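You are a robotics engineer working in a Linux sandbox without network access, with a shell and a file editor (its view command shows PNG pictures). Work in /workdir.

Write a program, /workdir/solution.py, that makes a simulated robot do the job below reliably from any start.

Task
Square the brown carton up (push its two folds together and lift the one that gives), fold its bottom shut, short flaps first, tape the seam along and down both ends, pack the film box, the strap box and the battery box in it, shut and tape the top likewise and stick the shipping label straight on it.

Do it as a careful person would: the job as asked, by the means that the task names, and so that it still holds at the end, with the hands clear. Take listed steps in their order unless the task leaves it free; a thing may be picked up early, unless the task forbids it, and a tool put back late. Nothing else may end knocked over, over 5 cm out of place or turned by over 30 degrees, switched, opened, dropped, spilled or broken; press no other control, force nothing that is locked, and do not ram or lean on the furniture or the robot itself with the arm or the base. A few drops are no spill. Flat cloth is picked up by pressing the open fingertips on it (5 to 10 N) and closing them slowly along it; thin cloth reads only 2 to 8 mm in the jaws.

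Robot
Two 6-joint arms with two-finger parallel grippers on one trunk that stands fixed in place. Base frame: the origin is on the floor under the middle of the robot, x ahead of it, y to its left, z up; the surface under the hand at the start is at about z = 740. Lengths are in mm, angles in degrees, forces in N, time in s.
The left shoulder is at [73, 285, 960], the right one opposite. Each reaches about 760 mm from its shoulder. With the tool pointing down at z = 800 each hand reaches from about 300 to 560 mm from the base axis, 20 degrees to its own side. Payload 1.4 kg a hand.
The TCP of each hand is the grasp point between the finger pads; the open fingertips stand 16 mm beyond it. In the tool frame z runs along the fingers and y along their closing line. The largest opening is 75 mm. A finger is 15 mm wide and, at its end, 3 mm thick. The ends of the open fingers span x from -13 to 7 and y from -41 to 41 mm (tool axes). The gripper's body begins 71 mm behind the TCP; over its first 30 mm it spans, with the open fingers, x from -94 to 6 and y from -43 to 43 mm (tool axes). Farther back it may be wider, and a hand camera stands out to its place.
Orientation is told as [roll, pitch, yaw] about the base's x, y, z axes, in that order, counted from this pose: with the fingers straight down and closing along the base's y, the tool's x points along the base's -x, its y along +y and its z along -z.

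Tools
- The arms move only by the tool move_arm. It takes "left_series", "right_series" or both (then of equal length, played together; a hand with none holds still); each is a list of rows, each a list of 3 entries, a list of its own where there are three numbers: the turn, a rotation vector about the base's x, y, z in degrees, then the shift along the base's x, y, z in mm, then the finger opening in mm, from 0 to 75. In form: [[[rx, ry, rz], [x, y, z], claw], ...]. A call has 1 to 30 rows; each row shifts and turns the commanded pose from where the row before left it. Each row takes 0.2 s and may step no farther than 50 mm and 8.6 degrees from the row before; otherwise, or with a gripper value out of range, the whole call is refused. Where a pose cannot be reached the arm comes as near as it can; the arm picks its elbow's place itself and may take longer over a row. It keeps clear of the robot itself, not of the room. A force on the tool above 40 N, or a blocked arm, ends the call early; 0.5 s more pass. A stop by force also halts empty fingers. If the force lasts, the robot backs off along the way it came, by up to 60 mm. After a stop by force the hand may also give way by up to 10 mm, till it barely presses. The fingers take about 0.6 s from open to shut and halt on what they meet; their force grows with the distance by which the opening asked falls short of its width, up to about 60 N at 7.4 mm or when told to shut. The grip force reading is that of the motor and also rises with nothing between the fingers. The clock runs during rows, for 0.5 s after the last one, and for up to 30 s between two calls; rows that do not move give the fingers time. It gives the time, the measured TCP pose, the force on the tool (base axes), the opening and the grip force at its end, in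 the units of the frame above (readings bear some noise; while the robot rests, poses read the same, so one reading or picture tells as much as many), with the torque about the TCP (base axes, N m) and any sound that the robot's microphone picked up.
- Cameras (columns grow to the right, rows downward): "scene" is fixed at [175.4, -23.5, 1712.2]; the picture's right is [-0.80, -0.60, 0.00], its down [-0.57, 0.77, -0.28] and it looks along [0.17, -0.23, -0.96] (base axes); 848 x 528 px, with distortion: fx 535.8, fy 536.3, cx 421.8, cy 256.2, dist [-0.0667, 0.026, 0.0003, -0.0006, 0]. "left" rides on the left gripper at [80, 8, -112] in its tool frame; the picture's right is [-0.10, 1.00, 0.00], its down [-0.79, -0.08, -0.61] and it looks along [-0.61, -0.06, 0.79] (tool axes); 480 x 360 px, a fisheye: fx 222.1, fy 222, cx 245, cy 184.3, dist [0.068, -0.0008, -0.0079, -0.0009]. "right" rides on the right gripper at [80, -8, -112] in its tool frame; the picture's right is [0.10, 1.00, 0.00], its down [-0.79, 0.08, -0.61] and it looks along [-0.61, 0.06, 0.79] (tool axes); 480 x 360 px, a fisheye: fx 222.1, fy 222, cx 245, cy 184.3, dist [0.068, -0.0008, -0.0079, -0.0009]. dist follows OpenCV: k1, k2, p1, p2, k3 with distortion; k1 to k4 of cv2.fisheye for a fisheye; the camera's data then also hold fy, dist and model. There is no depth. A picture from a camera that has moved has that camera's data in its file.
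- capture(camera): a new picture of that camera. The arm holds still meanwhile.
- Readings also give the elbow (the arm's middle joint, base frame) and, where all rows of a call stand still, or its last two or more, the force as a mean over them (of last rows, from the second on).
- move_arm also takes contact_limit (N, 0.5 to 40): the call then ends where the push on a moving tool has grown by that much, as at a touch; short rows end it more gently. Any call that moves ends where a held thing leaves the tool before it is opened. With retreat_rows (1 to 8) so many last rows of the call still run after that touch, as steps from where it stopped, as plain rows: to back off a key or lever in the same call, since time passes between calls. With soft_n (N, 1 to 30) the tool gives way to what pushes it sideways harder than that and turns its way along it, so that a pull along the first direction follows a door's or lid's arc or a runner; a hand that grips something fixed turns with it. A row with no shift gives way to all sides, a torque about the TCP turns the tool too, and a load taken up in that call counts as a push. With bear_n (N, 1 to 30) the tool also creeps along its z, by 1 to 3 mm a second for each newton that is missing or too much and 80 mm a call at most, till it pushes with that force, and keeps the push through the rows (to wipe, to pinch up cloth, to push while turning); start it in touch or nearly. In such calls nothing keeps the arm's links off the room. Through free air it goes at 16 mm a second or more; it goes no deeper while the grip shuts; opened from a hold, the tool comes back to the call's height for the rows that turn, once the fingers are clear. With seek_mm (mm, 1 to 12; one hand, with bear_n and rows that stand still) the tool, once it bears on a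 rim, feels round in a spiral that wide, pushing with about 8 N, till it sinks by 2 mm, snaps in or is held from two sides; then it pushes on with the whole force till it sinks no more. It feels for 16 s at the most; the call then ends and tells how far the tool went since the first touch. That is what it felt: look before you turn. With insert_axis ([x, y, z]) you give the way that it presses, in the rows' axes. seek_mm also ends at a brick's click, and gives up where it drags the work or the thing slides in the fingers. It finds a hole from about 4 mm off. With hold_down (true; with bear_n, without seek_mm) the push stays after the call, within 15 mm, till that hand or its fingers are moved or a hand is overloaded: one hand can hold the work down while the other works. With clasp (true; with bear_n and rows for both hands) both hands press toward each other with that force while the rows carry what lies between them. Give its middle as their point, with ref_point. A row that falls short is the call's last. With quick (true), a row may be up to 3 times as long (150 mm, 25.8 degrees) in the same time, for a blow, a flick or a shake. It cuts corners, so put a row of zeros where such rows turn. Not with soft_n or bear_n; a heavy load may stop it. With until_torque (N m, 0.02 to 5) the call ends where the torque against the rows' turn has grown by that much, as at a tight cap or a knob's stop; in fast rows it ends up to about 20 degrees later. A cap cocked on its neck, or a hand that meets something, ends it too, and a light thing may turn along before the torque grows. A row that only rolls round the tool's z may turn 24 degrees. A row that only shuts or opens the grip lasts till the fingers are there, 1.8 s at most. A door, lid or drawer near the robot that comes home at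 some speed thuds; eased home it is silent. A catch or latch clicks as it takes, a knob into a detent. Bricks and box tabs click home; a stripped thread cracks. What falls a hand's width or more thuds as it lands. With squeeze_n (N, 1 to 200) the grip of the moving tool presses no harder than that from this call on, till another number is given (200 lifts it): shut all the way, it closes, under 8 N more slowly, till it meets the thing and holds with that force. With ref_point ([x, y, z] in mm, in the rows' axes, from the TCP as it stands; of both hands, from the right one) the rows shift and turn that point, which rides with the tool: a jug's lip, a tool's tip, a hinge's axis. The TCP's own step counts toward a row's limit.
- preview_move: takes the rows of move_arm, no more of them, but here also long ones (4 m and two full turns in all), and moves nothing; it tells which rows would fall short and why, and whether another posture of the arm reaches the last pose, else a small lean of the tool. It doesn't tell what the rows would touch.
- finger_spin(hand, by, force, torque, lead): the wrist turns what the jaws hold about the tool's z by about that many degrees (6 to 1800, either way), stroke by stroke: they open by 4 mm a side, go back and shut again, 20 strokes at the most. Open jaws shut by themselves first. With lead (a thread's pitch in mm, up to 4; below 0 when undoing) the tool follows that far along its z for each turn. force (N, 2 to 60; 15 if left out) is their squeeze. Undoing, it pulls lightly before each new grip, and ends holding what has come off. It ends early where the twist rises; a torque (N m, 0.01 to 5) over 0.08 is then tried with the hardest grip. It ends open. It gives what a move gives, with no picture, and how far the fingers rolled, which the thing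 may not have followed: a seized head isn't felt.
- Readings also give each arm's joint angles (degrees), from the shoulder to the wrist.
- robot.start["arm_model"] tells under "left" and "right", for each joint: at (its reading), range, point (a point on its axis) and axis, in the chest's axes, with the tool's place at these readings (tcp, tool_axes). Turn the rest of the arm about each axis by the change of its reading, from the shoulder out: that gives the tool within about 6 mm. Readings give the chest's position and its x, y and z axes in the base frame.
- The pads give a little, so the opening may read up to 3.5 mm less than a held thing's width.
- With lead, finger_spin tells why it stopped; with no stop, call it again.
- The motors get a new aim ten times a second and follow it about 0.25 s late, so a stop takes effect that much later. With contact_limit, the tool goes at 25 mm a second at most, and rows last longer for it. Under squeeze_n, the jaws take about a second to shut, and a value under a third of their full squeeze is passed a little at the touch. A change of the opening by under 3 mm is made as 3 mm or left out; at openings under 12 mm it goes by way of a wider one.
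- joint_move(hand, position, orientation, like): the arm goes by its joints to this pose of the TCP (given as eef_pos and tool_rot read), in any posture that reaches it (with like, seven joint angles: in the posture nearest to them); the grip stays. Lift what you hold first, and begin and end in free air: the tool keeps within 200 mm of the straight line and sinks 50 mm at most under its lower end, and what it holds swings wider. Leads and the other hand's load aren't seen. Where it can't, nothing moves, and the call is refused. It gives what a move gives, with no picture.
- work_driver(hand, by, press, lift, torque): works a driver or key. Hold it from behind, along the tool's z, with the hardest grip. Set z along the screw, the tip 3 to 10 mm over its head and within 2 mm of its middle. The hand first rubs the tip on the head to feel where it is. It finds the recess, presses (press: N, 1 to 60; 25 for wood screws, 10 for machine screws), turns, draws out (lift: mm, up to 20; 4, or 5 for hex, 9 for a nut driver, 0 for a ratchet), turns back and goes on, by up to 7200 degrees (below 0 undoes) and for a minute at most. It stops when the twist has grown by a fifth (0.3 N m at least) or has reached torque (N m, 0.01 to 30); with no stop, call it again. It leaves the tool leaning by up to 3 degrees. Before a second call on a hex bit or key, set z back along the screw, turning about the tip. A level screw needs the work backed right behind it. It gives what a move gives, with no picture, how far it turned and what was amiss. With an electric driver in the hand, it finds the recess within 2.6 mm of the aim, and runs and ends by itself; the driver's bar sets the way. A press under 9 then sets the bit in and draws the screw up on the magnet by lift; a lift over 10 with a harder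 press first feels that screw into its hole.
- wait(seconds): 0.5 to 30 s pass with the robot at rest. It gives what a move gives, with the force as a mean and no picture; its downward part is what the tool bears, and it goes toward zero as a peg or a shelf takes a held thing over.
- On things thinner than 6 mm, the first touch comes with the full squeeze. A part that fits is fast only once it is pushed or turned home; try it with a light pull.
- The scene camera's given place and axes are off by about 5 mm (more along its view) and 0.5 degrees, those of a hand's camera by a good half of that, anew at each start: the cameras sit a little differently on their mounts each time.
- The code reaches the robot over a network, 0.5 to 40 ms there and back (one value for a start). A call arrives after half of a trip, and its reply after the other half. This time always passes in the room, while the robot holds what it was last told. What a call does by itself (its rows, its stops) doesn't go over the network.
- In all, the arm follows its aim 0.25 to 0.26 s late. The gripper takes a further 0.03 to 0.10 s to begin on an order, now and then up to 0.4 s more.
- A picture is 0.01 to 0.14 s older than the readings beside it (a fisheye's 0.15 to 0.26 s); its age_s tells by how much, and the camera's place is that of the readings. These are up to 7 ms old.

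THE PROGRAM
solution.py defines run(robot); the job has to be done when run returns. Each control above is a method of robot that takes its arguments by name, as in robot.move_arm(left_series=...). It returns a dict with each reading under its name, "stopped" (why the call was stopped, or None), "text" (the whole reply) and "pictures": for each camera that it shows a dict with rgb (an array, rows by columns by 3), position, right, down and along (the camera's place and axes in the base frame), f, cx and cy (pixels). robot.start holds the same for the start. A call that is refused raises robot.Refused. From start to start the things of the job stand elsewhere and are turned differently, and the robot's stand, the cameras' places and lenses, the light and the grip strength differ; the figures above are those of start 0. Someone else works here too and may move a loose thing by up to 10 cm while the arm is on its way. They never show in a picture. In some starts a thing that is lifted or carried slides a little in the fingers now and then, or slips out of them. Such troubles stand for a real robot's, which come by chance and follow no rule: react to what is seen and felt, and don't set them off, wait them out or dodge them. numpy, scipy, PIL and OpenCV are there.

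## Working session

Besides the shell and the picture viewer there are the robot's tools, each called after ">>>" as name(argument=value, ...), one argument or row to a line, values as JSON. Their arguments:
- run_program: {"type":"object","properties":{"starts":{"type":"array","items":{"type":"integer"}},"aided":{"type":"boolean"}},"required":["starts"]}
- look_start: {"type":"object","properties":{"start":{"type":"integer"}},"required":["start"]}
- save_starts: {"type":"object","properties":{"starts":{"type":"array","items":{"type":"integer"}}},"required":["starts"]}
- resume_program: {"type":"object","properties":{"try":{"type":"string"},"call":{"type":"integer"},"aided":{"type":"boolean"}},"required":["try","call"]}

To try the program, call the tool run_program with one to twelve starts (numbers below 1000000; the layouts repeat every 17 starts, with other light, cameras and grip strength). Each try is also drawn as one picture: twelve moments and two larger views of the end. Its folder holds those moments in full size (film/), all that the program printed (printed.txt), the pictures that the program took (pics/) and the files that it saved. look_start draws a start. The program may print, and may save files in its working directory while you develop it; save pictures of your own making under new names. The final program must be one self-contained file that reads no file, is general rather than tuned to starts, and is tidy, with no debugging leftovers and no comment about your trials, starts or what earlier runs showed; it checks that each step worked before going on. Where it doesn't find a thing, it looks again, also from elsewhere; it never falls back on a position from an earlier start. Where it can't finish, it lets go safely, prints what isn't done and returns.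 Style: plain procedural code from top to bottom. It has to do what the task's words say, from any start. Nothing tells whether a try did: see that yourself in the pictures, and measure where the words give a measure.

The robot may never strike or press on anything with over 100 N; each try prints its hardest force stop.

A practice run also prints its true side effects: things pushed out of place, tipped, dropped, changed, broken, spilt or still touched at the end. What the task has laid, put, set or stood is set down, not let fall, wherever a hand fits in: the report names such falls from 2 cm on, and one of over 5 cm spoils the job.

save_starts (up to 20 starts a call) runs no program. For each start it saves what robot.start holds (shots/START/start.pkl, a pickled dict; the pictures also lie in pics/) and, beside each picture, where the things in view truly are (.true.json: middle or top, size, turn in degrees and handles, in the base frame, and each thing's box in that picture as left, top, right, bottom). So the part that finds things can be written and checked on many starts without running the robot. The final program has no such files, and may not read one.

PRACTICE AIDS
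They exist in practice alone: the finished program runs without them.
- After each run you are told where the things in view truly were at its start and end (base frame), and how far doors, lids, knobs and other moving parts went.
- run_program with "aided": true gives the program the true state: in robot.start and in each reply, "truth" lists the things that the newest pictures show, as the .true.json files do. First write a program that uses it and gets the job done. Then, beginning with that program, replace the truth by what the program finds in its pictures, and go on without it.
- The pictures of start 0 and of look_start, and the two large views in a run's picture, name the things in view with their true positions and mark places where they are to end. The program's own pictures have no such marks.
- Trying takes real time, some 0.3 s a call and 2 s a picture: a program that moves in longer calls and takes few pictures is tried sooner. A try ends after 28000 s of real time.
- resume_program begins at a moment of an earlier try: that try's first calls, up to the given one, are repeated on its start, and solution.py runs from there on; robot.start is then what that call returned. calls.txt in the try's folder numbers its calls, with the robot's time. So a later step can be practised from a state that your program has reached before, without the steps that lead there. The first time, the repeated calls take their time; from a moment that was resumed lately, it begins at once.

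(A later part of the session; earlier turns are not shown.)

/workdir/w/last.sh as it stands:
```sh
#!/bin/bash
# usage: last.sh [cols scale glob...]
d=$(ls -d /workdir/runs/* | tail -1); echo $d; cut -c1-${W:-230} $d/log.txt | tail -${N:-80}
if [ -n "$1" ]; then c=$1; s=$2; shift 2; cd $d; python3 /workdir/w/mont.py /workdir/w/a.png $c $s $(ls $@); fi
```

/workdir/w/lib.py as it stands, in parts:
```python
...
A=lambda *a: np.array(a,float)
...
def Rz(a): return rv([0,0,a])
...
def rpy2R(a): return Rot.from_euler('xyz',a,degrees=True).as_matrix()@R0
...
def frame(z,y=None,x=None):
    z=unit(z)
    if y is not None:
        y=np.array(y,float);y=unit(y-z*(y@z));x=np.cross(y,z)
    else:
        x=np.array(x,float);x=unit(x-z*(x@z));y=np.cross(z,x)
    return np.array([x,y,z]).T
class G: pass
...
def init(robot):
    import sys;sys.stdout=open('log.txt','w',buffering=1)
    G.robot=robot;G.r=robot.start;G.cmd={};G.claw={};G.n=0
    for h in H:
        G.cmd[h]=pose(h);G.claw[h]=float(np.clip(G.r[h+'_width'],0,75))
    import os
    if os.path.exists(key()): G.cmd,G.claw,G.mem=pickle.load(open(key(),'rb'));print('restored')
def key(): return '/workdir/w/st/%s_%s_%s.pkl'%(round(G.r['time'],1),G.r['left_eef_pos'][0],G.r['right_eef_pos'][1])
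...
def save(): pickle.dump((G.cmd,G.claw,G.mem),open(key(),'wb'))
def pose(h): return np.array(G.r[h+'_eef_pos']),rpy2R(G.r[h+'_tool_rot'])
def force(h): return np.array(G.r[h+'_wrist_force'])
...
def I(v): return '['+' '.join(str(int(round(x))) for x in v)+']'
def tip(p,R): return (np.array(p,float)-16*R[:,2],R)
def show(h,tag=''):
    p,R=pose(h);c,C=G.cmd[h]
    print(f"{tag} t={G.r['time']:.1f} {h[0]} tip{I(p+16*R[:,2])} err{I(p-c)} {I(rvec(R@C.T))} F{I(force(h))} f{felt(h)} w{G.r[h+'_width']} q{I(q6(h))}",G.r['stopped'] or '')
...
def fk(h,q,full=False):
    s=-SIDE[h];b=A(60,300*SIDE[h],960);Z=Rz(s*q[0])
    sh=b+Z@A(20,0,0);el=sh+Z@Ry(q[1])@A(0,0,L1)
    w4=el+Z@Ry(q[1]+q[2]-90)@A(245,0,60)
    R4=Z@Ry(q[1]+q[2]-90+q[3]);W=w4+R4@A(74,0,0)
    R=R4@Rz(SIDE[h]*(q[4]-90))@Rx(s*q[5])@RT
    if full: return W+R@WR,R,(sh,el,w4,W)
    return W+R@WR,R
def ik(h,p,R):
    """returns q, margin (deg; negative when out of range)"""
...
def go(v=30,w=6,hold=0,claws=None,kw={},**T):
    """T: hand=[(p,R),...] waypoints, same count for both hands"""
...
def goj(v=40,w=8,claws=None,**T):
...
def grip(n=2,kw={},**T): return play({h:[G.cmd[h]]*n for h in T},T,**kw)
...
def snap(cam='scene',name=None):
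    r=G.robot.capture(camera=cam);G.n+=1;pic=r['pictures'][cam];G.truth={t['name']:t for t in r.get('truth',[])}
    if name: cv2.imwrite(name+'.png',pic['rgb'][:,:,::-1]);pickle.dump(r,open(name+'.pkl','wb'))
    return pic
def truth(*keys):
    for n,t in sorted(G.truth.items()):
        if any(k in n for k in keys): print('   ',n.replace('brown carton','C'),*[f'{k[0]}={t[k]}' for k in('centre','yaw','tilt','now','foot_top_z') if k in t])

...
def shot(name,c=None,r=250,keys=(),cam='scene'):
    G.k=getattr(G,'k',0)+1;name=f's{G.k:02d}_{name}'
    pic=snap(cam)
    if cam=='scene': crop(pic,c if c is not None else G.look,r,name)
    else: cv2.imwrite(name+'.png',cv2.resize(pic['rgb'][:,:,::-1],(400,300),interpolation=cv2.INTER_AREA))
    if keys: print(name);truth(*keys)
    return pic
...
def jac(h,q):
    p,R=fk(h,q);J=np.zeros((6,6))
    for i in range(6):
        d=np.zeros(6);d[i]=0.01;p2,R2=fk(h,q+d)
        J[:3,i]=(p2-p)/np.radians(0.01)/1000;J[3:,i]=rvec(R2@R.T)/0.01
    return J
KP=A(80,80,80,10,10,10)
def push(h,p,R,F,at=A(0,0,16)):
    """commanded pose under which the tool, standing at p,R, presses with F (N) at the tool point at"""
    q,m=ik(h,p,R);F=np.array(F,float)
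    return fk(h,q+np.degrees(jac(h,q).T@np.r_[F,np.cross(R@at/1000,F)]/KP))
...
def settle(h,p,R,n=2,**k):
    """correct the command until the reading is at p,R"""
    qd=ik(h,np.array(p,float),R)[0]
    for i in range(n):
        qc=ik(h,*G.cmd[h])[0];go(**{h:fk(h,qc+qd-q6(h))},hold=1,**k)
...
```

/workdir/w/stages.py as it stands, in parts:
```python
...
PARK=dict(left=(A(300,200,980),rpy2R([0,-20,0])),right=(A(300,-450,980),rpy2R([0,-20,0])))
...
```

```bash
cd /workdir; ls runs/024_start15 runs/024_start15/pics | head -60; cat runs/024_start15/log.txt | cut -c1-220; cat w/mont.py; cat w/t4.py
```

```text
runs/024_start15:
calls.txt
film
film.png
log.txt
pics
printed.txt
s01_short.png
s02_short2.png
s03_long0.png
s04_long.png
s05_long2.png
solution.py

runs/024_start15/pics:
067_scene.json
067_scene.png
081_scene.json
081_scene.png
083_scene.json
083_scene.png
087_scene.json
087_scene.png
090_scene.json
090_scene.png
097_scene.json
097_scene.png
102_scene.json
102_scene.png
walls [('', [359.0, -156.0, 866.0]), ('right wall', [441.0, -266.0, 866.0]), ('left wall', [431.0, -42.0, 866.0])]
 t=121.1 l tip[441 -56 871] err[1 -3 12] [-1 -1 0] F[3 -3 4] f[ 1.3 -1.2 -3.6] w48.3 q[43 46 62 51 98 43] 
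 t=121.1 r tip[460 -252 884] err[10 1 24] [0 -5 3] F[0 1 7] f[ 1.8  1.  -9.5] w47.9 q[3 17 106 33 81 -2] 
   ang  babofl=2 bawa=91 frtofl=-1 lebofl=133 lewa=89 ribofl=131 riwa=89 ([362.0, -145.0, 866.0], -90.0, 90)
STOP stopped in row 6 (right hand): the held thing left the tool; the commanded pose is now the measured one
 t=124.0 l tip[441 -52 862] err[2 -4 3] [0 0 1] F[0 0 1] f[ 0.4 -0.2 -0.7] w20.1 q[42 46 65 49 98 43] stopped in row 6 (right hand): the held thing left the tool; the commanded pose is now the measured one
 t=124.0 r tip[461 -260 882] err[11 0 22] [-1 -5 2] F[-1 -1 0] f[ 1.3  1.6 -8.5] w20.1 q[2 17 106 33 82 -3] stopped in row 6 (right hand): the held thing left the tool; the commanded pose is now the measured one
   ang  babofl=2 batofl=2 bawa=87 lebofl=162 lewa=93 ribofl=152 riwa=93 ([362.0, -160.0, 866.0], -90.0, 90)
   ang  babofl=2 bawa=88 lebofl=91 lewa=92 ribofl=86 riwa=92 ([362.0, -159.0, 866.0], -90.0, 90)
walls [('', [362.0, -159.0, 866.0]), ('left wall', [438.0, -44.0, 866.0]), ('right wall', [440.0, -268.0, 866.0]), ('back wall', [516.0, -154.0, 866.0])]
 t=138.7 l tip[396 -163 947] err[-21 -17 37] [-4 1 -3] F[-8 3 6] f[ 4.8 -4.1 -6.5] w0.0 q[46 34 80 21 75 43] 
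 t=138.7 r tip[503 -177 955] err[39 -8 45] [-1 -13 -2] F[7 -3 6] f[-1.9  5.4 -8.4] w0.0 q[2 16 101 23 55 2] 
   ang  babofl=42 batofl=9 bawa=89 frbofl=33 frtofl=-2 lebofl=91 lewa=91 ribofl=87 riwa=91 ([377.0, -161.0, 866.0], -91.0, 90)
   ang  babofl=22 bawa=89 frbofl=17 lebofl=91 lewa=91 ribofl=86 riwa=91 ([397.0, -148.0, 866.0], -101.0, 90)
walls [('', [397.0, -148.0, 866.0]), ('left wall', [494.0, -52.0, 866.0]), ('back wall', [548.0, -176.0, 866.0]), ('right wall', [450.0, -271.0, 866.0])]
import sys,cv2,numpy as np
def mont(files,out,cols=3,scale=1.0):
    ims=[cv2.imread(f) for f in files]
    ims=[cv2.resize(i,None,fx=scale,fy=scale,interpolation=cv2.INTER_CUBIC if scale>1 else cv2.INTER_AREA) for i in ims]
    h=max(i.shape[0] for i in ims);w=max(i.shape[1] for i in ims)
    rows=(len(ims)+cols-1)//cols
    M=np.zeros((rows*h,cols*w,3),np.uint8)
    for k,i in enumerate(ims):
        M[k//cols*h:k//cols*h+i.shape[0],k%cols*w:k%cols*w+i.shape[1]]=i
        cv2.putText(M,files[k][-28:],(k%cols*w+3,k//cols*h+14),0,0.45,(0,255,255),1)
    cv2.imwrite(out,M)
if __name__=='__main__':
    mont(sys.argv[4:],sys.argv[1],int(sys.argv[2]),float(sys.argv[3]))
import sys; sys.path.insert(0,'/workdir/w')
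from lib import *
def gunpose(roller,t,psi,al,rev,ug=193):
    up=A(0,0,1);s,c=np.sin(np.radians(psi)),np.cos(np.radians(psi))
    u=-(c*t+s*up);v=-s*t+c*up;w=np.cross(u,v)
    z=-w*np.cos(np.radians(al))+u*np.sin(np.radians(al))
    return roller-ug*u+31*v,frame(z,x=u if rev else -u)
def marg(cx,cy,phi,al,rev,hs=(843,917)):
    t=Rz(phi)@A(1,0,0);m=99
    for h in hs:
        for s,dz,ps in [(-122,-50,(110,130)),(-122,10,(105,)),(0,12,(40,60,80)),(122,10,(15,0,-15)),(122,-50,(15,0,-15)),(122,-50,(35,))]:
            m=min(m,max(ik('right',*gunpose(A(cx,cy,h+dz)+s*t,t,p,al,rev))[1] for p in ps))
            if m<-5: return m
    return m
if __name__=='__main__':
  for rev,al in [(1,0),(1,20),(1,40),(0,0),(0,25),(0,50)]:
    print('rev',rev,'al',al)
    for cx in (350,420,490,560):
        row=''
        for cy in (50,-50,-150,-250,-350):
            ok=[phi for phi in range(0,360,15) if marg(cx,cy,phi,al,rev)>3]
            row+=f"  {cy}:"+(f"{min(ok)}..{max(ok)}" if ok else '-')
        print(cx,row)
```

View /workdir/start0/pics/000_scene.png

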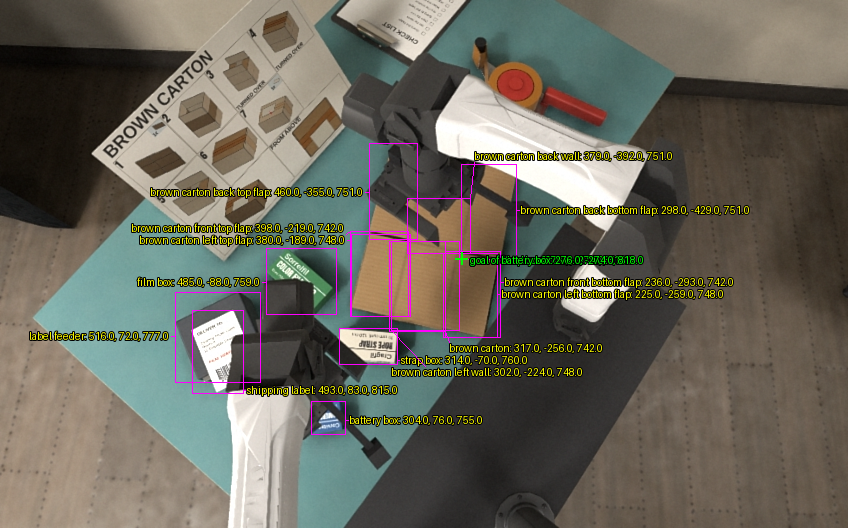

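```bash
cd /workdir; ls shots | head -30; python3 - <<'E'
import sys,json,glob; sys.path.insert(0,'w')
from lib import *
for s in range(17):
    f=glob.glob(f'shots/{s}/*scene*.true.json')+glob.glob(f'shots/{s}/pics/*scene*.true.json')
    T=json.load(open(f[0]))
    if s==15:
        for t in (T if isinstance(T,list) else T['things']): print({k:v for k,v in t.items() if k!='box'})
E
```

```text
0
1
10
11
12
13
14
15
16
2
3
4
5
6
7
8
9
{'name': 'film box', 'centre': [684.0, 59.0, 759.0], 'size': [114.0, 56.0, 38.0], 'yaw': 25.0, 'tilt': 0, 'foot_top_z': [740.0, 778.0]}
{'name': 'brown carton inside', 'top': [466.0, -91.0, 818.0], 'size': [208.0, 138.0], 'yaw': -99.0}
{'name': 'strap box', 'centre': [438.0, 132.0, 760.0], 'size': [100.0, 50.0, 40.0], 'yaw': -30.0, 'tilt': 0, 'foot_top_z': [740.0, 780.0]}
{'name': 'battery box', 'centre': [488.0, 291.0, 755.0], 'size': [76.0, 48.0, 30.0], 'yaw': -56.0, 'tilt': 0, 'foot_top_z': [740.0, 770.0]}
{'name': 'shipping label', 'centre': [651.0, 192.0, 815.0], 'size': [76.0, 114.0, 0.0], 'yaw': -80.0, 'tilt': 0, 'foot_top_z': [814.0, 816.0]}
{'name': 'brown carton front bottom flap', 'centre': [422.0, -84.0, 742.0], 'handles': [[399.0, -44.0, 742.0]], 'moves': 'turns', 'axis': [0.16, 0.99, 0.0], 'pivot': [460.0, -90.0, 742.0], 'now': 0.0, 'shut_open': [90.0, 0.0]}
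{'name': 'brown carton left bottom flap', 'centre': [432.0, -50.0, 748.0], 'handles': [[399.0, -69.0, 749.0]], 'moves': 'turns', 'axis': [-0.16, -0.99, 0.03], 'pivot': [469.0, -56.0, 748.0], 'now': 0.0, 'shut_open': [90.0, 0.0]}
{'name': 'brown carton back bottom flap', 'centre': [398.0, -232.0, 751.0], 'handles': [[363.0, -263.0, 751.0]], 'moves': 'turns', 'axis': [-0.16, -0.99, 0.0], 'pivot': [436.0, -238.0, 751.0], 'now': 0.0, 'shut_open': [90.0, 0.0]}
{'name': 'brown carton right bottom flap', 'centre': [397.0, -268.0, 744.0], 'handles': [[371.0, -239.0, 744.0]], 'moves': 'turns', 'axis': [0.16, 0.99, -0.03], 'pivot': [434.0, -274.0, 744.0], 'now': -0.0, 'shut_open': [90.0, 0.0]}
{'name': 'brown carton left wall', 'centre': [516.0, -64.0, 748.0], 'moves': 'turns', 'axis': [-0.99, 0.16, 0.0], 'pivot': [504.0, -138.0, 749.0], 'now': 2.0, 'shut_open': [90.0, 0.0]}
{'name': 'brown carton back wall', 'centre': [486.0, -246.0, 751.0], 'moves': 'turns', 'axis': [-0.99, 0.16, 0.0], 'pivot': [469.0, -355.0, 749.0], 'now': 178.0, 'shut_open': [90.0, 0.0]}
{'name': 'brown carton right wall', 'centre': [481.0, -281.0, 744.0], 'moves': 'turns', 'axis': [-0.99, 0.16, 0.0], 'pivot': [492.0, -207.0, 743.0], 'now': 2.0, 'shut_open': [90.0, 0.0]}
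{'name': 'brown carton left top flap', 'centre': [599.0, -77.0, 748.0], 'handles': [[629.0, -82.0, 748.0]], 'moves': 'turns', 'axis': [0.16, 0.99, -0.03], 'pivot': [562.0, -71.0, 748.0], 'now': 0.0, 'shut_open': [90.0, 0.0]}
{'name': 'brown carton front top flap', 'centre': [598.0, -113.0, 742.0], 'handles': [[627.0, -117.0, 742.0]], 'moves': 'turns', 'axis': [-0.16, -0.99, 0.0], 'pivot': [560.0, -107.0, 742.0], 'now': 0.0, 'shut_open': [90.0, 0.0]}
{'name': 'label feeder', 'centre': [676.0, 196.0, 777.0], 'size': [120.0, 118.0, 75.0], 'yaw': -80.0, 'tilt': 0, 'foot_top_z': [740.0, 815.0]}
{'name': 'brown carton back top flap', 'centre': [574.0, -261.0, 751.0], 'handles': [[603.0, -265.0, 751.0]], 'moves': 'turns', 'axis': [0.16, 0.99, 0.0], 'pivot': [536.0, -255.0, 751.0], 'now': 0.0, 'shut_open': [90.0, 0.0]}
```

```bash
cd /workdir; python3 - <<'E'
import sys,json,glob; sys.path.insert(0,'w')
from lib import *
for s in range(17):
    T={}
    for f in glob.glob(f'shots/{s}/**/*.true.json',recursive=True):
        J=json.load(open(f))
        for t in (J if isinstance(J,list) else J['things']): T[t['name']]=t
    g=[t for n,t in T.items() if 'tape' in n]
    ins=T.get('brown carton inside')
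    print(s,ins and (ins['top'],ins['yaw']),[(t['name'],t['centre'],t['yaw'],t['size'],t.get('handles')) for t in g])
E
ls runs; cat w/t6.py | head -40
```

```text
0 ([276.0, -274.0, 818.0], -66.0) []
1 ([447.0, -258.0, 818.0], -110.0) []
2 ([405.0, -255.0, 818.0], -90.0) []
3 ([413.0, -163.0, 818.0], -97.0) []
4 ([385.0, -94.0, 818.0], -87.0) []
5 ([316.0, -230.0, 818.0], -78.0) [('red tape gun', [414.0, -616.0, 769.0], 10.0, [307.0, 125.0, 58.0], [[325.0, -649.0, 769.0]])]
6 ([355.0, -205.0, 818.0], -90.0) [('red tape gun', [414.0, -616.0, 769.0], 10.0, [307.0, 125.0, 58.0], [[325.0, -649.0, 769.0]])]
7 ([346.0, -141.0, 818.0], -86.0) []
8 ([430.0, -156.0, 818.0], -91.0) []
9 ([245.0, -83.0, 818.0], -90.0) []
10 ([502.0, -240.0, 818.0], -102.0) []
11 ([400.0, -152.0, 818.0], -58.0) [('red tape gun', [464.0, -516.0, 769.0], 10.0, [307.0, 125.0, 58.0], [[375.0, -549.0, 769.0]])]
12 ([345.0, -283.0, 818.0], -107.0) []
13 ([534.0, -248.0, 818.0], -114.0) []
14 ([229.0, -120.0, 818.0], -89.0) []
15 ([466.0, -91.0, 818.0], -99.0) []
16 ([348.0, -61.0, 818.0], -90.0) []
002_start6
003_start6
004_start6
005_start6
006_start15
007_start15
008_start15
009_start15
010_start15
011_start11
012_start11
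013_start15
014_start15
015_start15
016_start15
016_start7
017_start15
018_start15
019_start15
020_start15
021_start15
022_start15
023_start15
024_start15
import sys; sys.path.insert(0,'/workdir/w')
from lib import *
import glob,json
ims=[]
for s in range(17):
    pic=loadpic(glob.glob(f'/workdir/shots/{s}/pics/*scene.png')[0][:-4])
    k=3.5;im=topview(pic,745,80,950,-800,500,k)[:,:,::-1].copy()
    px=lambda x,y:(int((500-y)/k),int((950-x)/k))
    for x in range(200,901,100): cv2.line(im,px(x,500),px(x,-800),(255,255,255) if x==400 else (90,90,90),1) if x%200==0 else None
    for y in range(-600,401,200): cv2.line(im,px(80,y),px(950,y),(255,255,255) if y==0 else (90,90,90),1)
    cv2.putText(im,str(s),(4,20),0,.7,(0,255,255),2);ims.append(im)
ims.append(ims[0]*0)
cv2.imwrite('/workdir/w/a.png',np.vstack([np.hstack(ims[i:i+3]) for i in range(0,18,3)]))
```

```bash
cd /workdir; python3 w/t6.py; python3 -c "
import cv2;i=cv2.imread('w/a.png');print(i.shape)"
```

```text
(1494, 1116, 3)
```

View /workdir/w/a.png

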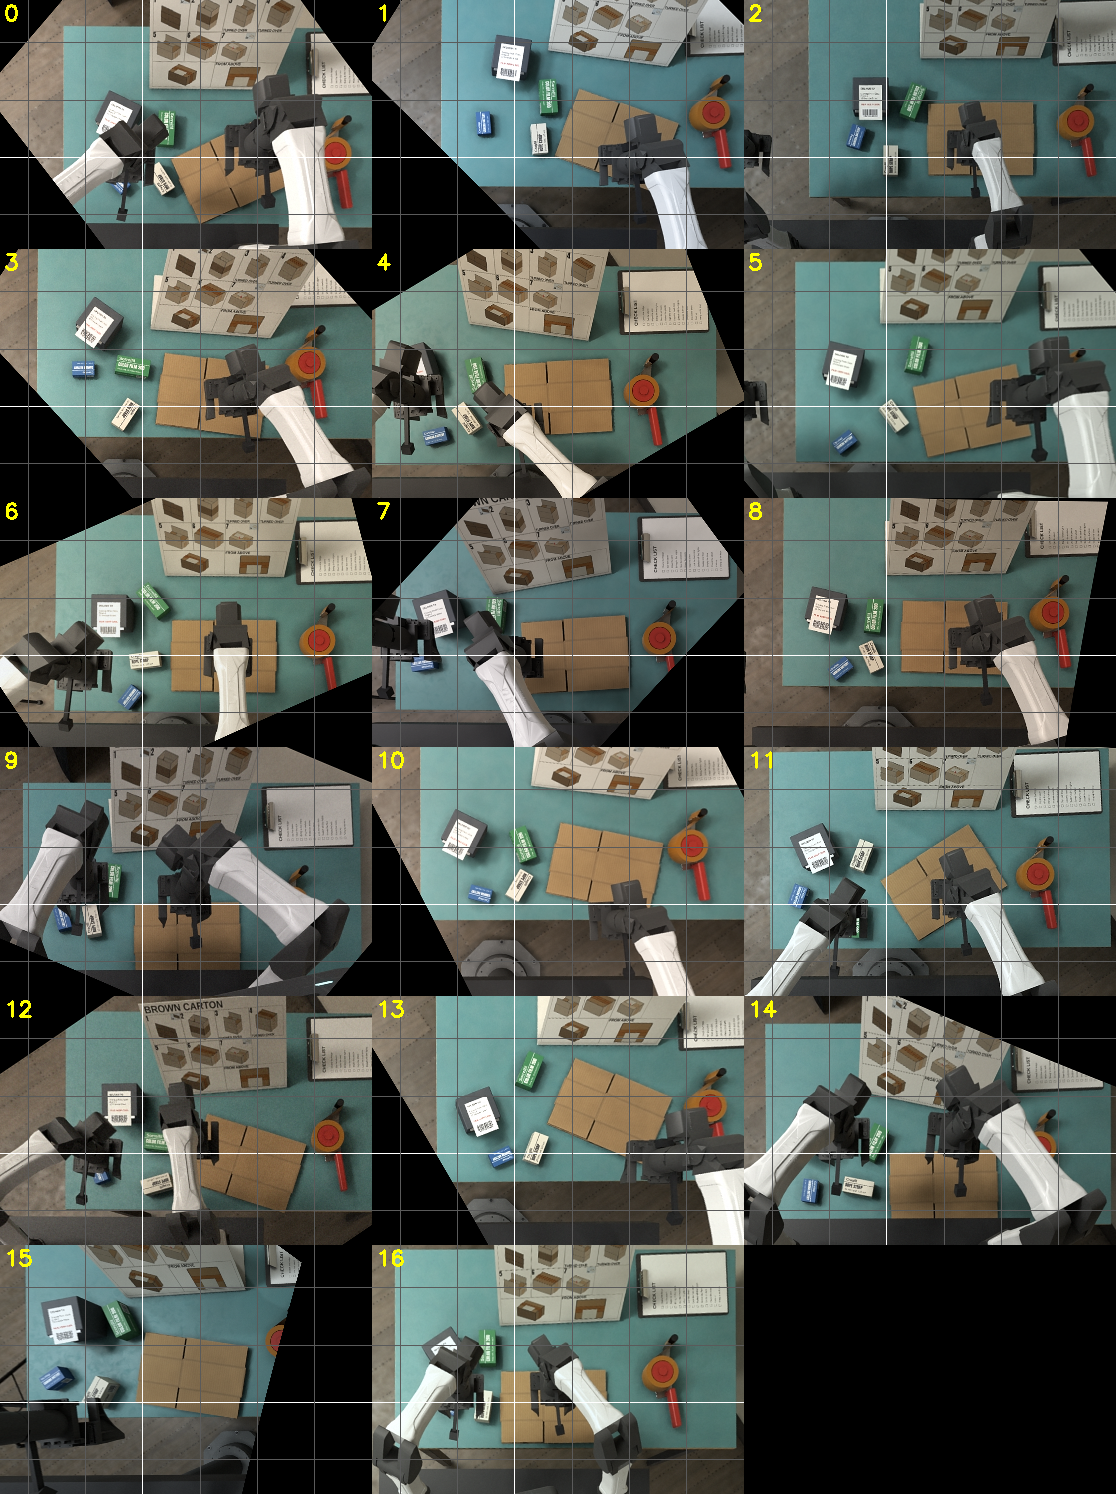

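```bash
cd /workdir; cat > w/t8.py <<'E'
import sys; sys.path.insert(0,'/workdir/w')
from lib import *
for al in (0,15,30):
  print('al',al)
  for gx,gy in [(364,-666),(364,-516),(414,-616),(464,-516),(464,-466),(514,-666),(564,-516),(564,-616)]:
    Z=Rz(10);roll=A(gx,gy,769)+Z@A(37,8,0);out=[]
    for rev in (0,1):
        ok=[]
        for d in range(-30,100,5):
            Z2=Rz(10+d);u=Z2@A(1,0,0);p=roll+Z2@A(-100,-25,0)
            R=frame(A(0,0,-1)*np.cos(np.radians(al))+u*np.sin(np.radians(al)),x=u if rev else -u)
            if min(ik('right',p,R)[1],ik('right',p+A(0,0,60),R)[1])>3: ok.append(d)
        out.append((min(ok),max(ok)) if ok else None)
    print(gx,gy,out)
E
python3 w/t8.py
```

```text
al 0
364 -666 [(-30, 35), (-5, 25)]
364 -516 [(-30, 65), (5, 90)]
414 -616 [(-30, 40), (5, 35)]
464 -516 [(-30, 65), (15, 50)]
464 -466 [(-30, 80), (20, 65)]
514 -666 [None, None]
564 -516 [(-30, -30), None]
564 -616 [None, None]
al 15
364 -666 [(-30, 30), (-10, 25)]
364 -516 [(-30, 60), (0, 65)]
414 -616 [(-30, 35), (0, 30)]
464 -516 [(-30, 50), (10, 45)]
464 -466 [(-30, 65), (15, 55)]
514 -666 [(-30, -15), (5, 5)]
564 -516 [(-30, 15), (20, 25)]
564 -616 [(-30, -20), None]
al 30
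364 -666 [(-30, 25), (-10, 20)]
364 -516 [(-30, 50), (-5, 55)]
414 -616 [(-30, 30), (-5, 25)]
464 -516 [(-30, 45), (10, 40)]
464 -466 [(-30, 55), (15, 50)]
514 -666 [(-30, 0), (5, 10)]
564 -516 [(-30, 25), (20, 30)]
564 -616 [(-30, 0), (10, 10)]
```

```bash
cd /workdir; cat >> w/stages.py <<'E'

# ---------------- tape gun
def gripR(yaw,al):
    u=Rz(yaw)@A(1,0,0);return frame(A(0,0,-1)*np.cos(np.radians(al))+u*np.sin(np.radians(al)),x=u)
def takegun(g,al=30,ug=-60):
    p=A(g[0],g[1],769)+Rz(10)@A(ug,-17,0)
    d=next(d for d in range(0,40) if min(ik('right',p+A(0,0,k),gripR(10+d,al))[1] for k in (0,70))>1.5)
    R=gripR(10+d,al);print('turn',d);G.mem['gun']=dict(p=p,R=R,al=al,ug=138-ug)
    goj(right=(p+A(0,0,110),R),claws=dict(right=75))
    go(v=15,right=(p+A(0,0,-10),R),hold=1);settle('right',p,R,1);show('right')
    grip(4,right=0);grip(3,right=0);show('right')
    go(v=15,right=(p+A(0,0,130),R),hold=1);show('right')
def gun(P,t,psi):
    m=G.mem['gun'];up=A(0,0,1);s,c=np.sin(np.radians(psi)),np.cos(np.radians(psi))
    u=-(c*t+s*up);v=-s*t+c*up;w=np.cross(u,v);al=np.radians(m['al'])
    return P-m['ug']*u+31*v,frame(-w*np.cos(al)+u*np.sin(al),x=u)
def roller():
    m=G.mem['gun'];p,R=pose('right');al=np.radians(m['al'])
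    u=R@A(np.cos(al),0,np.sin(al));w=R@A(np.sin(al),0,-np.cos(al));v=np.cross(w,u)
    return p+m['ug']*u-31*v,np.degrees(np.arctan2(-u[2],v[2]))
E
cat > solution.py <<'E'
import sys; sys.path.insert(0,'/workdir/w')
from stages import *
def run(robot):
    init(robot);G.look=A(500,-250,850)
    goj(left=PARK['left'])
    takegun((564,-516));snap();truth('gun')
    t=Rz(100)@A(1,0,0)
    goj(right=gun(A(490,-300,850),t,80));shot('gun',r=300);show('right');print(roller());truth('gun');shot('h',cam='right')
    RL=rpy2R([-35,-15,0])
    goj(left=tip(A(480,-20,800),RL),claws=dict(left=0));go(v=10,left=push('left',*tip(A(480,-20,748),RL),A(0,0,-15)),hold=1);show('left')
    save()
E
python3 - <<'E'
import sys; sys.path.insert(0,'/workdir/w')
from stages import *
for al in (15,30,45):
  G.mem['gun']=dict(al=al,ug=198)
  for ph in (90,100,120):
    t=Rz(ph)@A(1,0,0)
    print(al,ph,[[int(ik('right',*gun(A(490,y,z),t,ps))[1]) for ps in (0,30,60,90,120,140)] for y,z in ((-300,765),(-150,765),(-280,930),(-30,930))])
E
```

```text
15 90 [[-3, 23, 33, 31, 37, 26], [15, 22, 38, 36, 25, 8], [20, 33, 55, 61, 53, 39], [-8, 0, 29, 49, 52, 35]]
15 100 [[-15, 13, 27, 34, 40, 29], [11, 30, 46, 36, 34, 18], [13, 43, 56, 63, 43, 31], [17, 23, 38, 62, 56, 44]]
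15 120 [[-43, -5, 20, 42, 23, 15], [-12, 15, 32, 39, 41, 30], [-2, 28, 50, 45, 25, 17], [28, 40, 60, 76, 58, 45]]
30 90 [[6, 25, 48, 46, 46, 29], [1, 15, 37, 51, 38, 37], [10, 23, 50, 57, 48, 31], [-162, -83, -24, 47, 66, 47]]
30 100 [[-5, 32, 41, 48, 38, 23], [7, 20, 45, 50, 47, 37], [17, 30, 60, 56, 40, 25], [-6, -27, 5, 52, 73, 54]]
30 120 [[-33, 18, 31, 50, 27, 4], [-2, 35, 46, 54, 39, 24], [3, 39, 65, 47, 13, -17], [16, 28, 54, 55, 52, 35]]
45 90 [[-61, 20, 50, 63, 46, 27], [-129, -25, 41, 67, 54, 38], [-78, 19, 28, 31, 34, 28], [-194, -149, -77, 2, 54, 53]]
45 100 [[4, 24, 58, 66, 41, 25], [-91, 19, 46, 68, 53, 32], [2, 23, 37, 29, 20, 9], [-158, -103, -49, 7, 49, 43]]
45 120 [[-22, 30, 45, 59, 14, -51], [6, 26, 60, 67, 42, 23], [9, 36, 46, 20, -38, -75], [2, 0, 1, 6, 12, 17]]
```

>>> run_program(
  starts=[15],
  aided=true,
)

```text
start 15: the program ran to its end; ended at 26 s after 13 calls; force stops 0; side effects: order left bottom is still touched; order gun is still touched; picture: runs/025_start15/film.png
truly, at the start (base frame, mm): film box middle [684.0, 59.0, 759.0], turned 25.0 degrees; brown carton inside top [466.0, -91.0, 818.0], turned -99.0 degrees; strap box middle [438.0, 132.0, 760.0], turned -30.0 degrees; battery box middle [488.0, 291.0, 755.0], turned -56.0 degrees; shipping label middle [651.0, 192.0, 815.0], turned -80.0 degrees; brown carton front bottom flap middle [422.0, -84.0, 742.0], turned to 0.0 degrees (shut 90.0, open 0.0); brown carton left bottom flap middle [432.0, -50.0, 748.0], turned to 0.0 degrees (shut 90.0, open 0.0); brown carton back bottom flap middle [398.0, -232.0, 751.0], turned to 0.0 degrees (shut 90.0, open 0.0); brown carton right bottom flap middle [397.0, -268.0, 744.0], turned to -0.0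 degrees (shut 90.0, open 0.0); brown carton left wall middle [516.0, -64.0, 748.0], turned to 2.0 degrees (shut 90.0, open 0.0); brown carton back wall middle [486.0, -246.0, 751.0], turned to 178.0 degrees (shut 90.0, open 0.0); brown carton right wall middle [481.0, -281.0, 744.0], turned to 2.0 degrees (shut 90.0, open 0.0); brown carton left top flap middle [599.0, -77.0, 748.0], turned to 0.0 degrees (shut 90.0, open 0.0); brown carton front top flap middle [598.0, -113.0, 742.0], turned to 0.0 degrees (shut 90.0, open 0.0); label feeder middle [676.0, 196.0, 777.0], turned -80.0 degrees; brown carton back top flap middle [574.0, -261.0, 751.0], turned to 0.0 degrees (shut 90.0, open 0.0)
truly, at the end (base frame, mm): film box middle [684.0, 59.0, 759.0], turned 25.0 degrees; brown carton inside top [466.0, -91.0, 818.0], turned -99.0 degrees; strap box middle [438.0, 132.0, 760.0], turned -30.0 degrees; battery box middle [488.0, 291.0, 755.0], turned -56.0 degrees; shipping label middle [651.0, 192.0, 815.0], turned -80.0 degrees; brown carton left bottom flap middle [432.0, -50.0, 748.0], turned to 0.2 degrees (shut 90.0, open 0.0); red tape gun middle [474.0, -322.0, 957.0], turned -127.0 degrees; brown carton left wall middle [516.0, -64.0, 748.0], turned to 2.0 degrees (shut 90.0, open 0.0); brown carton front bottom flap middle [422.0, -84.0, 742.0], turned to 0.0 degrees (shut 90.0, open 0.0); brown carton left top flap middle [599.0, -77.0, 748.0], turned to 0.0 degrees (shut 90.0, open 0.0); brown carton front top flap middle [598.0, -113.0, 742.0], turned to -0.0 degrees (shut 90.0, open 0.0); brown carton back bottom flap middle [398.0, -232.0, 751.0], turned to 0.0 degrees (shut 90.0, open 0.0); brown carton back wall middle [486.0, -247.0, 751.0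], turned to 178.0 degrees (shut 90.0, open 0.0); brown carton right wall middle [480.0, -281.0, 744.0], turned to 2.0 degrees (shut 90.0, open 0.0); label feeder middle [676.0, 196.0, 777.0], turned -80.0 degrees; brown carton right bottom flap middle [397.0, -268.0, 744.0], turned to -0.0 degrees (shut 90.0, open 0.0)
truly, parts that move: brown carton front bottom flap turns from 90 (shut) to 0 (open) degrees: 0 at the start, 0 to 0 on the way, 0 at the end; brown carton left bottom flap turns from 90 (shut) to 0 (open) degrees: 0 at the start, 0 to 0.2 on the way, 0.2 at the end; brown carton back bottom flap turns from 90 (shut) to 0 (open) degrees: 0 at the start, 0 to 0 on the way, 0 at the end; brown carton right bottom flap turns from 90 (shut) to 0 (open) degrees: -0 at the start, -0 to -0 on the way, -0 at the end; brown carton left wall turns from 90 (shut) to 0 (open) degrees: 2 at the start, 2 to 2 on the way, 2 at the end; brown carton back wall turns from 90 (shut) to 0 (open) degrees: 178 at the start, 178 to 178 on the way, 178 at the end; brown carton right wall turns from 90 (shut) to 0 (open) degrees: 2 at the start, 2 to 2 on the way, 2 at the end; brown carton left top flap turns from 90 (shut) to 0 (open) degrees: 0 at the start, 0 to 0 on the way, 0 at the end
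```

```bash
cd /workdir; w/last.sh 2 1.3 's*.png'; tail -3 $(ls -d runs/* | tail -1)/calls.txt
```

```text
/workdir/runs/025_start15
turn 16
 t=9.1 r tip[515 -543 755] err[2 -7 16] [-2 0 0] F[-1 0 6] f[ 4.9  1.3 -3.7] w75.0 q[-41 54 87 26 63 116] 
 t=12.3 r tip[520 -543 759] err[6 -7 19] [-2 -2 0] F[0 -1 6] f[ 3.5  1.  -4. ] w21.9 q[-41 54 87 25 62 116] 
 t=15.0 r tip[497 -536 840] err[-17 3 -45] [2 7 -1] F[-1 1 -8] f[-2.4 -0.8  8.9] w21.9 q[-41 44 81 49 66 116] 
    red tape gun c=[540.0, -494.0, 848.0] y=27.0 t=1 f=[816.0, 880.0]
 t=20.3 r tip[489 -291 1007] err[-13 4 -34] [3 8 -1] F[6 -1 0] f[-0.4 -1.5  5.5] w21.9 q[0 -4 114 18 86 -10] 
(array([ 449.2, -285.7,  817.9]), np.float64(84.20660292434636))
    red tape gun c=[474.0, -320.0, 956.0] y=-131.0 t=80 f=[793.0, 1120.0]
 t=26.3 l tip[457 5 743] err[28 -23 68] [-9 -4 0] F[-7 8 21] f[  2.4  -7.  -20.8] w0.0 q[26 52 87 19 67 28] 
11 20.3 s capture
12 22.6 s move_arm
13 26.3 s move_arm
```

View /workdir/w/a.png

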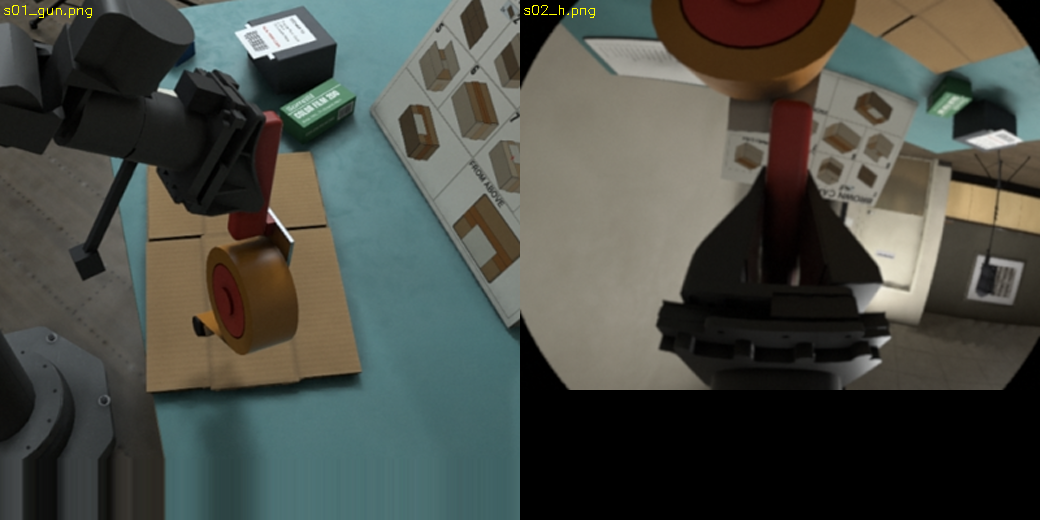

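```bash
cd /workdir; cat >> w/stages.py <<'E'
def gunF(P,t,psi,F=(0,0,0),flex=True):
    """command that puts the roller at P, bears the gun's weight and presses with F"""
    P=np.array(P,float);p,R=gun(P,t,psi);q,m=ik('right',p,R);F=np.array(F,float)
    if m<0: print('gun unreach',P,psi,q)
    s,c=np.sin(np.radians(psi)),np.cos(np.radians(psi));up=A(0,0,1);u=-(c*t+s*up);v=-s*t+c*up
    W=A(0,0,5.);cm=P-120*u+45*v
    wr=np.r_[F+W,(np.cross(P-p,F)+np.cross(cm-p,W))/1000]
    return fk('right',q+np.degrees(jac('right',q).T@wr/KP)*(1.3 if flex else 1))
def showgun(tag=''):
    P,ps=roller();print(tag,'roller',I(P),'psi',round(ps),'F',I(force('right')),'T',G.r['right_torque'],'w',G.r['right_width'],G.r['stopped'] or '')
E
cat > solution.py <<'E'
import sys; sys.path.insert(0,'/workdir/w')
from stages import *
def run(robot):
    init(robot);G.look=A(490,-230,790)
    t=Rz(100)@A(1,0,0);P0=A(505,-320,764)
    def S(n): showgun(n);shot(n,r=170);truth('gun','tape')
    go(right=gunF(P0+A(0,0,40),t,80),hold=2);S('above')
    go(v=8,right=gunF(P0,t,80,(0,0,-5)),hold=3);S('down')
    go(v=8,right=gunF(P0+50*t,t,80,(0,0,-5)),hold=1);S('50')
    go(v=8,right=gunF(P0+120*t,t,80,(0,0,-5)),hold=1);S('120')
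    go(v=8,right=gunF(P0+140*t+A(0,0,40),t,80),hold=1);S('air')
    go(v=8,w=4,right=gunF(P0+140*t+A(0,0,40),t,110),hold=1);S('110')
    go(v=8,w=4,right=gunF(P0+140*t+A(0,0,40),t,140),hold=1);S('140')
    go(v=8,w=4,right=gunF(P0+170*t+A(0,0,50),t,140),hold=1);S('pull')
    go(v=15,w=4,right=gunF(P0+170*t+A(0,0,150),t,120),hold=1);S('up')
    print(G.r['text'][-300:])
E
```

```text
(no output)
```

>>> resume_program(
  try="025_start15",
  call=13,
  aided=true,
)

```text
start 15: the program crashed; ended at 26 s after 0 calls; force stops 0; side effects: order left bottom is still touched; order gun is still touched; picture: runs/026_start15/film.png
truly, at the start (base frame, mm): film box middle [684.0, 59.0, 759.0], turned 25.0 degrees; brown carton inside top [466.0, -91.0, 818.0], turned -99.0 degrees; strap box middle [438.0, 132.0, 760.0], turned -30.0 degrees; battery box middle [488.0, 291.0, 755.0], turned -56.0 degrees; shipping label middle [651.0, 192.0, 815.0], turned -80.0 degrees; brown carton front bottom flap middle [422.0, -84.0, 742.0], turned to 0.0 degrees (shut 90.0, open 0.0); brown carton left bottom flap middle [432.0, -50.0, 748.0], turned to 0.0 degrees (shut 90.0, open 0.0); brown carton back bottom flap middle [398.0, -232.0, 751.0], turned to 0.0 degrees (shut 90.0, open 0.0); brown carton right bottom flap middle [397.0, -268.0, 744.0], turned to -0.0 degrees (shut 90.0, open 0.0); brown carton left wall middle [516.0, -64.0, 748.0], turned to 2.0 degrees (shut 90.0, open 0.0); brown carton back wall middle [486.0, -246.0, 751.0], turned to 178.0 degrees (shut 90.0, open 0.0); brown carton right wall middle [481.0, -281.0, 744.0], turned to 2.0 degrees (shut 90.0, open 0.0); brown carton left top flap middle [599.0, -77.0,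 748.0], turned to 0.0 degrees (shut 90.0, open 0.0); brown carton front top flap middle [598.0, -113.0, 742.0], turned to 0.0 degrees (shut 90.0, open 0.0); label feeder middle [676.0, 196.0, 777.0], turned -80.0 degrees; brown carton back top flap middle [574.0, -261.0, 751.0], turned to 0.0 degrees (shut 90.0, open 0.0)
truly, at the end (base frame, mm): film box middle [684.0, 59.0, 759.0], turned 25.0 degrees; brown carton inside top [466.0, -91.0, 818.0], turned -99.0 degrees; strap box middle [438.0, 132.0, 760.0], turned -30.0 degrees; battery box middle [488.0, 291.0, 755.0], turned -56.0 degrees; shipping label middle [651.0, 192.0, 815.0], turned -80.0 degrees; brown carton left bottom flap middle [432.0, -50.0, 748.0], turned to 0.2 degrees (shut 90.0, open 0.0); red tape gun middle [474.0, -322.0, 957.0], turned -127.0 degrees; brown carton left wall middle [516.0, -64.0, 748.0], turned to 2.0 degrees (shut 90.0, open 0.0); brown carton front bottom flap middle [422.0, -84.0, 742.0], turned to 0.0 degrees (shut 90.0, open 0.0); brown carton left top flap middle [599.0, -77.0, 748.0], turned to 0.0 degrees (shut 90.0, open 0.0); brown carton front top flap middle [598.0, -113.0, 742.0], turned to -0.0 degrees (shut 90.0, open 0.0); brown carton back bottom flap middle [398.0, -232.0, 751.0], turned to 0.0 degrees (shut 90.0, open 0.0); brown carton back wall middle [486.0, -247.0, 751.0], turned to 178.0 degrees (shut 90.0, open 0.0); brown carton right wall middle [480.0, -281.0, 744.0], turned to 2.0 degrees (shut 90.0, open 0.0); label feeder middle [676.0, 196.0, 777.0], turned -80.0 degrees; brown carton right bottom flap middle [397.0, -268.0, 744.0], turned to -0.0 degrees (shut 90.0, open 0.0)
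truly, parts that move: brown carton front bottom flap turns from 90 (shut) to 0 (open) degrees: 0 at the start, 0 to 0 on the way, 0 at the end; brown carton left bottom flap turns from 90 (shut) to 0 (open) degrees: 0 at the start, 0 to 0.2 on the way, 0.2 at the end; brown carton back bottom flap turns from 90 (shut) to 0 (open) degrees: 0 at the start, 0 to 0 on the way, 0 at the end; brown carton right bottom flap turns from 90 (shut) to 0 (open) degrees: -0 at the start, -0 to -0 on the way, -0 at the end; brown carton left wall turns from 90 (shut) to 0 (open) degrees: 2 at the start, 2 to 2 on the way, 2 at the end; brown carton back wall turns from 90 (shut) to 0 (open) degrees: 178 at the start, 178 to 178 on the way, 178 at the end; brown carton right wall turns from 90 (shut) to 0 (open) degrees: 2 at the start, 2 to 2 on the way, 2 at the end; brown carton left top flap turns from 90 (shut) to 0 (open) degrees: 0 at the start, 0 to 0 on the way, 0 at the end
Traceback (most recent call last):
  File "solution.py", line 7, in run
    go(right=gunF(P0+A(0,0,40),t,80),hold=2);S('above')
             ~~~~^^^^^^^^^^^^^^^^^^^
  File "/workdir/w/stages.py", line 134, in gunF
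    P=np.array(P,float);p,R=gun(P,t,psi);q,m=ik('right',p,R);F=np.array(F,float)
                            ~~~^^^^^^^^^
  File "/workdir/w/stages.py", line 125, in gun
    m=G.mem['gun'];up=A(0,0,1);s,c=np.sin(np.radians(psi)),np.cos(np.radians(psi))
      ~~~~~^^^^^^^
KeyError: 'gun'
```

```bash
cd /workdir; w/last.sh 3 1 's*.png'
```

```text
/workdir/runs/026_start15ls: cannot access 's*.png': No such file or directory
Traceback (most recent call last):
  File "/workdir/w/mont.py", line 13, in <module>
    mont(sys.argv[4:],sys.argv[1],int(sys.argv[2]),float(sys.argv[3]))
    ~~~~^^^^^^^^^^^^^^^^^^^^^^^^^^^^^^^^^^^^^^^^^^^^^^^^^^^^^^^^^^^^^^
  File "/workdir/w/mont.py", line 5, in mont
    h=max(i.shape[0] for i in ims);w=max(i.shape[1] for i in ims)
ValueError: max() iterable argument is empty
```

View /workdir/w/a.png

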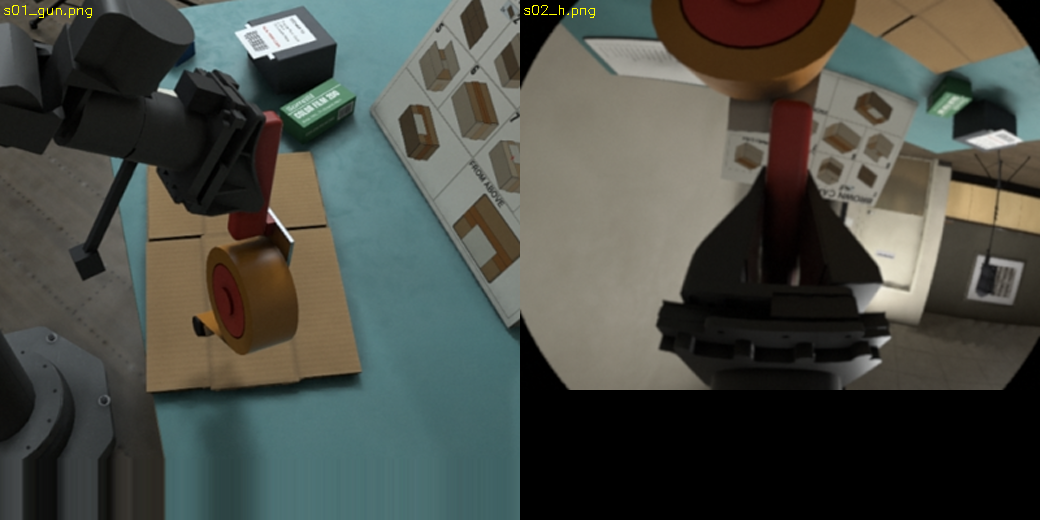

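```bash
cd /workdir; ls -t w/st | head -3; python3 - <<'E'
s=open('w/lib.py').read()
s=s.replace("""    if os.path.exists(key()): G.cmd,G.claw,G.mem=pickle.load(open(key(),'rb'));print('restored')""",
"""    if G.r['time']>0:
        k=[G.r['time'],G.r['left_eef_pos'][0],G.r['right_eef_pos'][1]]
        d,_,f=min((np.abs((np.array([float(x) for x in f[:-4].split('_')])-k)*[2,1,1]).max(),-os.path.getmtime('/workdir/w/st/'+f),f) for f in os.listdir('/workdir/w/st'))
        print('nearest state',k,f,d)
        if d<3: G.cmd,G.claw,G.mem=pickle.load(open('/workdir/w/st/'+f,'rb'))""")
open('w/lib.py','w').write(s)
E
sed -i 's/ if \[ -n "\$1" \]/ if [ -n "$1" ]/; s#^if \[ -n "\$1" \]; then#if [ -n "$1" ]; then rm -f /workdir/w/a.png;#' w/last.sh; cat w/last.sh
```

```text
26.3_454.8_-293.3.pkl
22.6_470.2_-293.4.pkl
20.3_299.1_-292.2.pkl
#!/bin/bash
# usage: last.sh [cols scale glob...]
d=$(ls -d /workdir/runs/* | tail -1); echo $d; cut -c1-${W:-230} $d/log.txt | tail -${N:-80}
if [ -n "$1" ]; then rm -f /workdir/w/a.png; c=$1; s=$2; shift 2; cd $d; python3 /workdir/w/mont.py /workdir/w/a.png $c $s $(ls $@); fi
```

>>> resume_program(
  try="025_start15",
  call=13,
  aided=true,
)

```text
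start 15: the program ran to its end; ended at 51 s after 18 calls; force stops 0; side effects: order left bottom is still touched; order gun is still touched; picture: runs/027_start15/film.png
truly, at the start (base frame, mm): film box middle [684.0, 59.0, 759.0], turned 25.0 degrees; brown carton inside top [466.0, -91.0, 818.0], turned -99.0 degrees; strap box middle [438.0, 132.0, 760.0], turned -30.0 degrees; battery box middle [488.0, 291.0, 755.0], turned -56.0 degrees; shipping label middle [651.0, 192.0, 815.0], turned -80.0 degrees; brown carton front bottom flap middle [422.0, -84.0, 742.0], turned to 0.0 degrees (shut 90.0, open 0.0); brown carton left bottom flap middle [432.0, -50.0, 748.0], turned to 0.0 degrees (shut 90.0, open 0.0); brown carton back bottom flap middle [398.0, -232.0, 751.0], turned to 0.0 degrees (shut 90.0, open 0.0); brown carton right bottom flap middle [397.0, -268.0, 744.0], turned to -0.0 degrees (shut 90.0, open 0.0); brown carton left wall middle [516.0, -64.0, 748.0], turned to 2.0 degrees (shut 90.0, open 0.0); brown carton back wall middle [486.0, -246.0, 751.0], turned to 178.0 degrees (shut 90.0, open 0.0); brown carton right wall middle [481.0, -281.0, 744.0], turned to 2.0 degrees (shut 90.0, open 0.0); brown carton left top flap middle [599.0, -77.0, 748.0], turned to 0.0 degrees (shut 90.0, open 0.0); brown carton front top flap middle [598.0, -113.0, 742.0], turned to 0.0 degrees (shut 90.0, open 0.0); label feeder middle [676.0, 196.0, 777.0], turned -80.0 degrees; brown carton back top flap middle [574.0, -261.0, 751.0], turned to 0.0 degrees (shut 90.0, open 0.0)
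truly, at the end (base frame, mm): brown carton middle [510.0, -100.0, 742.0], turned -99.0 degrees; film box middle [684.0, 59.0, 759.0], turned 25.0 degrees; brown carton inside top [466.0, -93.0, 818.0], turned -99.0 degrees; strap box middle [438.0, 132.0, 760.0], turned -30.0 degrees; shipping label middle [651.0, 192.0, 815.0], turned -80.0 degrees; brown carton left bottom flap middle [432.0, -52.0, 748.0], turned to 0.2 degrees (shut 90.0, open 0.0); red tape gun middle [502.0, -260.0, 1005.0], turned 104.0 degrees; brown carton left wall middle [516.0, -65.0, 748.0], turned to 2.0 degrees (shut 90.0, open 0.0); brown carton front bottom flap middle [423.0, -86.0, 742.0], turned to 0.0 degrees (shut 90.0, open 0.0); brown carton left top flap middle [600.0, -79.0, 748.0], turned to 0.0 degrees (shut 90.0, open 0.0); brown carton front top flap middle [598.0, -114.0, 742.0], turned to -0.0 degrees (shut 90.0, open 0.0); brown carton back bottom flap middle [398.0, -234.0, 751.0], turned to 0.0 degrees (shut 90.0, open 0.0); brown carton back wall middle [486.0, -248.0, 751.0], turned to 178.0 degrees (shut 90.0, open 0.0); label feeder middle [676.0, 196.0, 777.0], turned -80.0 degrees; brown carton right bottom flap middle [397.0, -269.0, 744.0], turned to -0.0 degrees (shut 90.0, open 0.0); brown carton right wall middle [480.0, -283.0, 744.0], turned to 2.0 degrees (shut 90.0, open 0.0)
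truly, parts that move: brown carton front bottom flap turns from 90 (shut) to 0 (open) degrees: 0 at the start, 0 to 0 on the way, 0 at the end; brown carton left bottom flap turns from 90 (shut) to 0 (open) degrees: 0 at the start, 0 to 0.3 on the way, 0.2 at the end; brown carton back bottom flap turns from 90 (shut) to 0 (open) degrees: 0 at the start, 0 to 0 on the way, 0 at the end; brown carton right bottom flap turns from 90 (shut) to 0 (open) degrees: -0 at the start, -0 to -0 on the way, -0 at the end; brown carton left wall turns from 90 (shut) to 0 (open) degrees: 2 at the start, 2 to 2 on the way, 2 at the end; brown carton back wall turns from 90 (shut) to 0 (open) degrees: 178 at the start, 178 to 178 on the way, 178 at the end; brown carton right wall turns from 90 (shut) to 0 (open) degrees: 2 at the start, 2 to 2 on the way, 2 at the end; brown carton left top flap turns from 90 (shut) to 0 (open) degrees: 0 at the start, 0 to 0 on the way, 0 at the end
```

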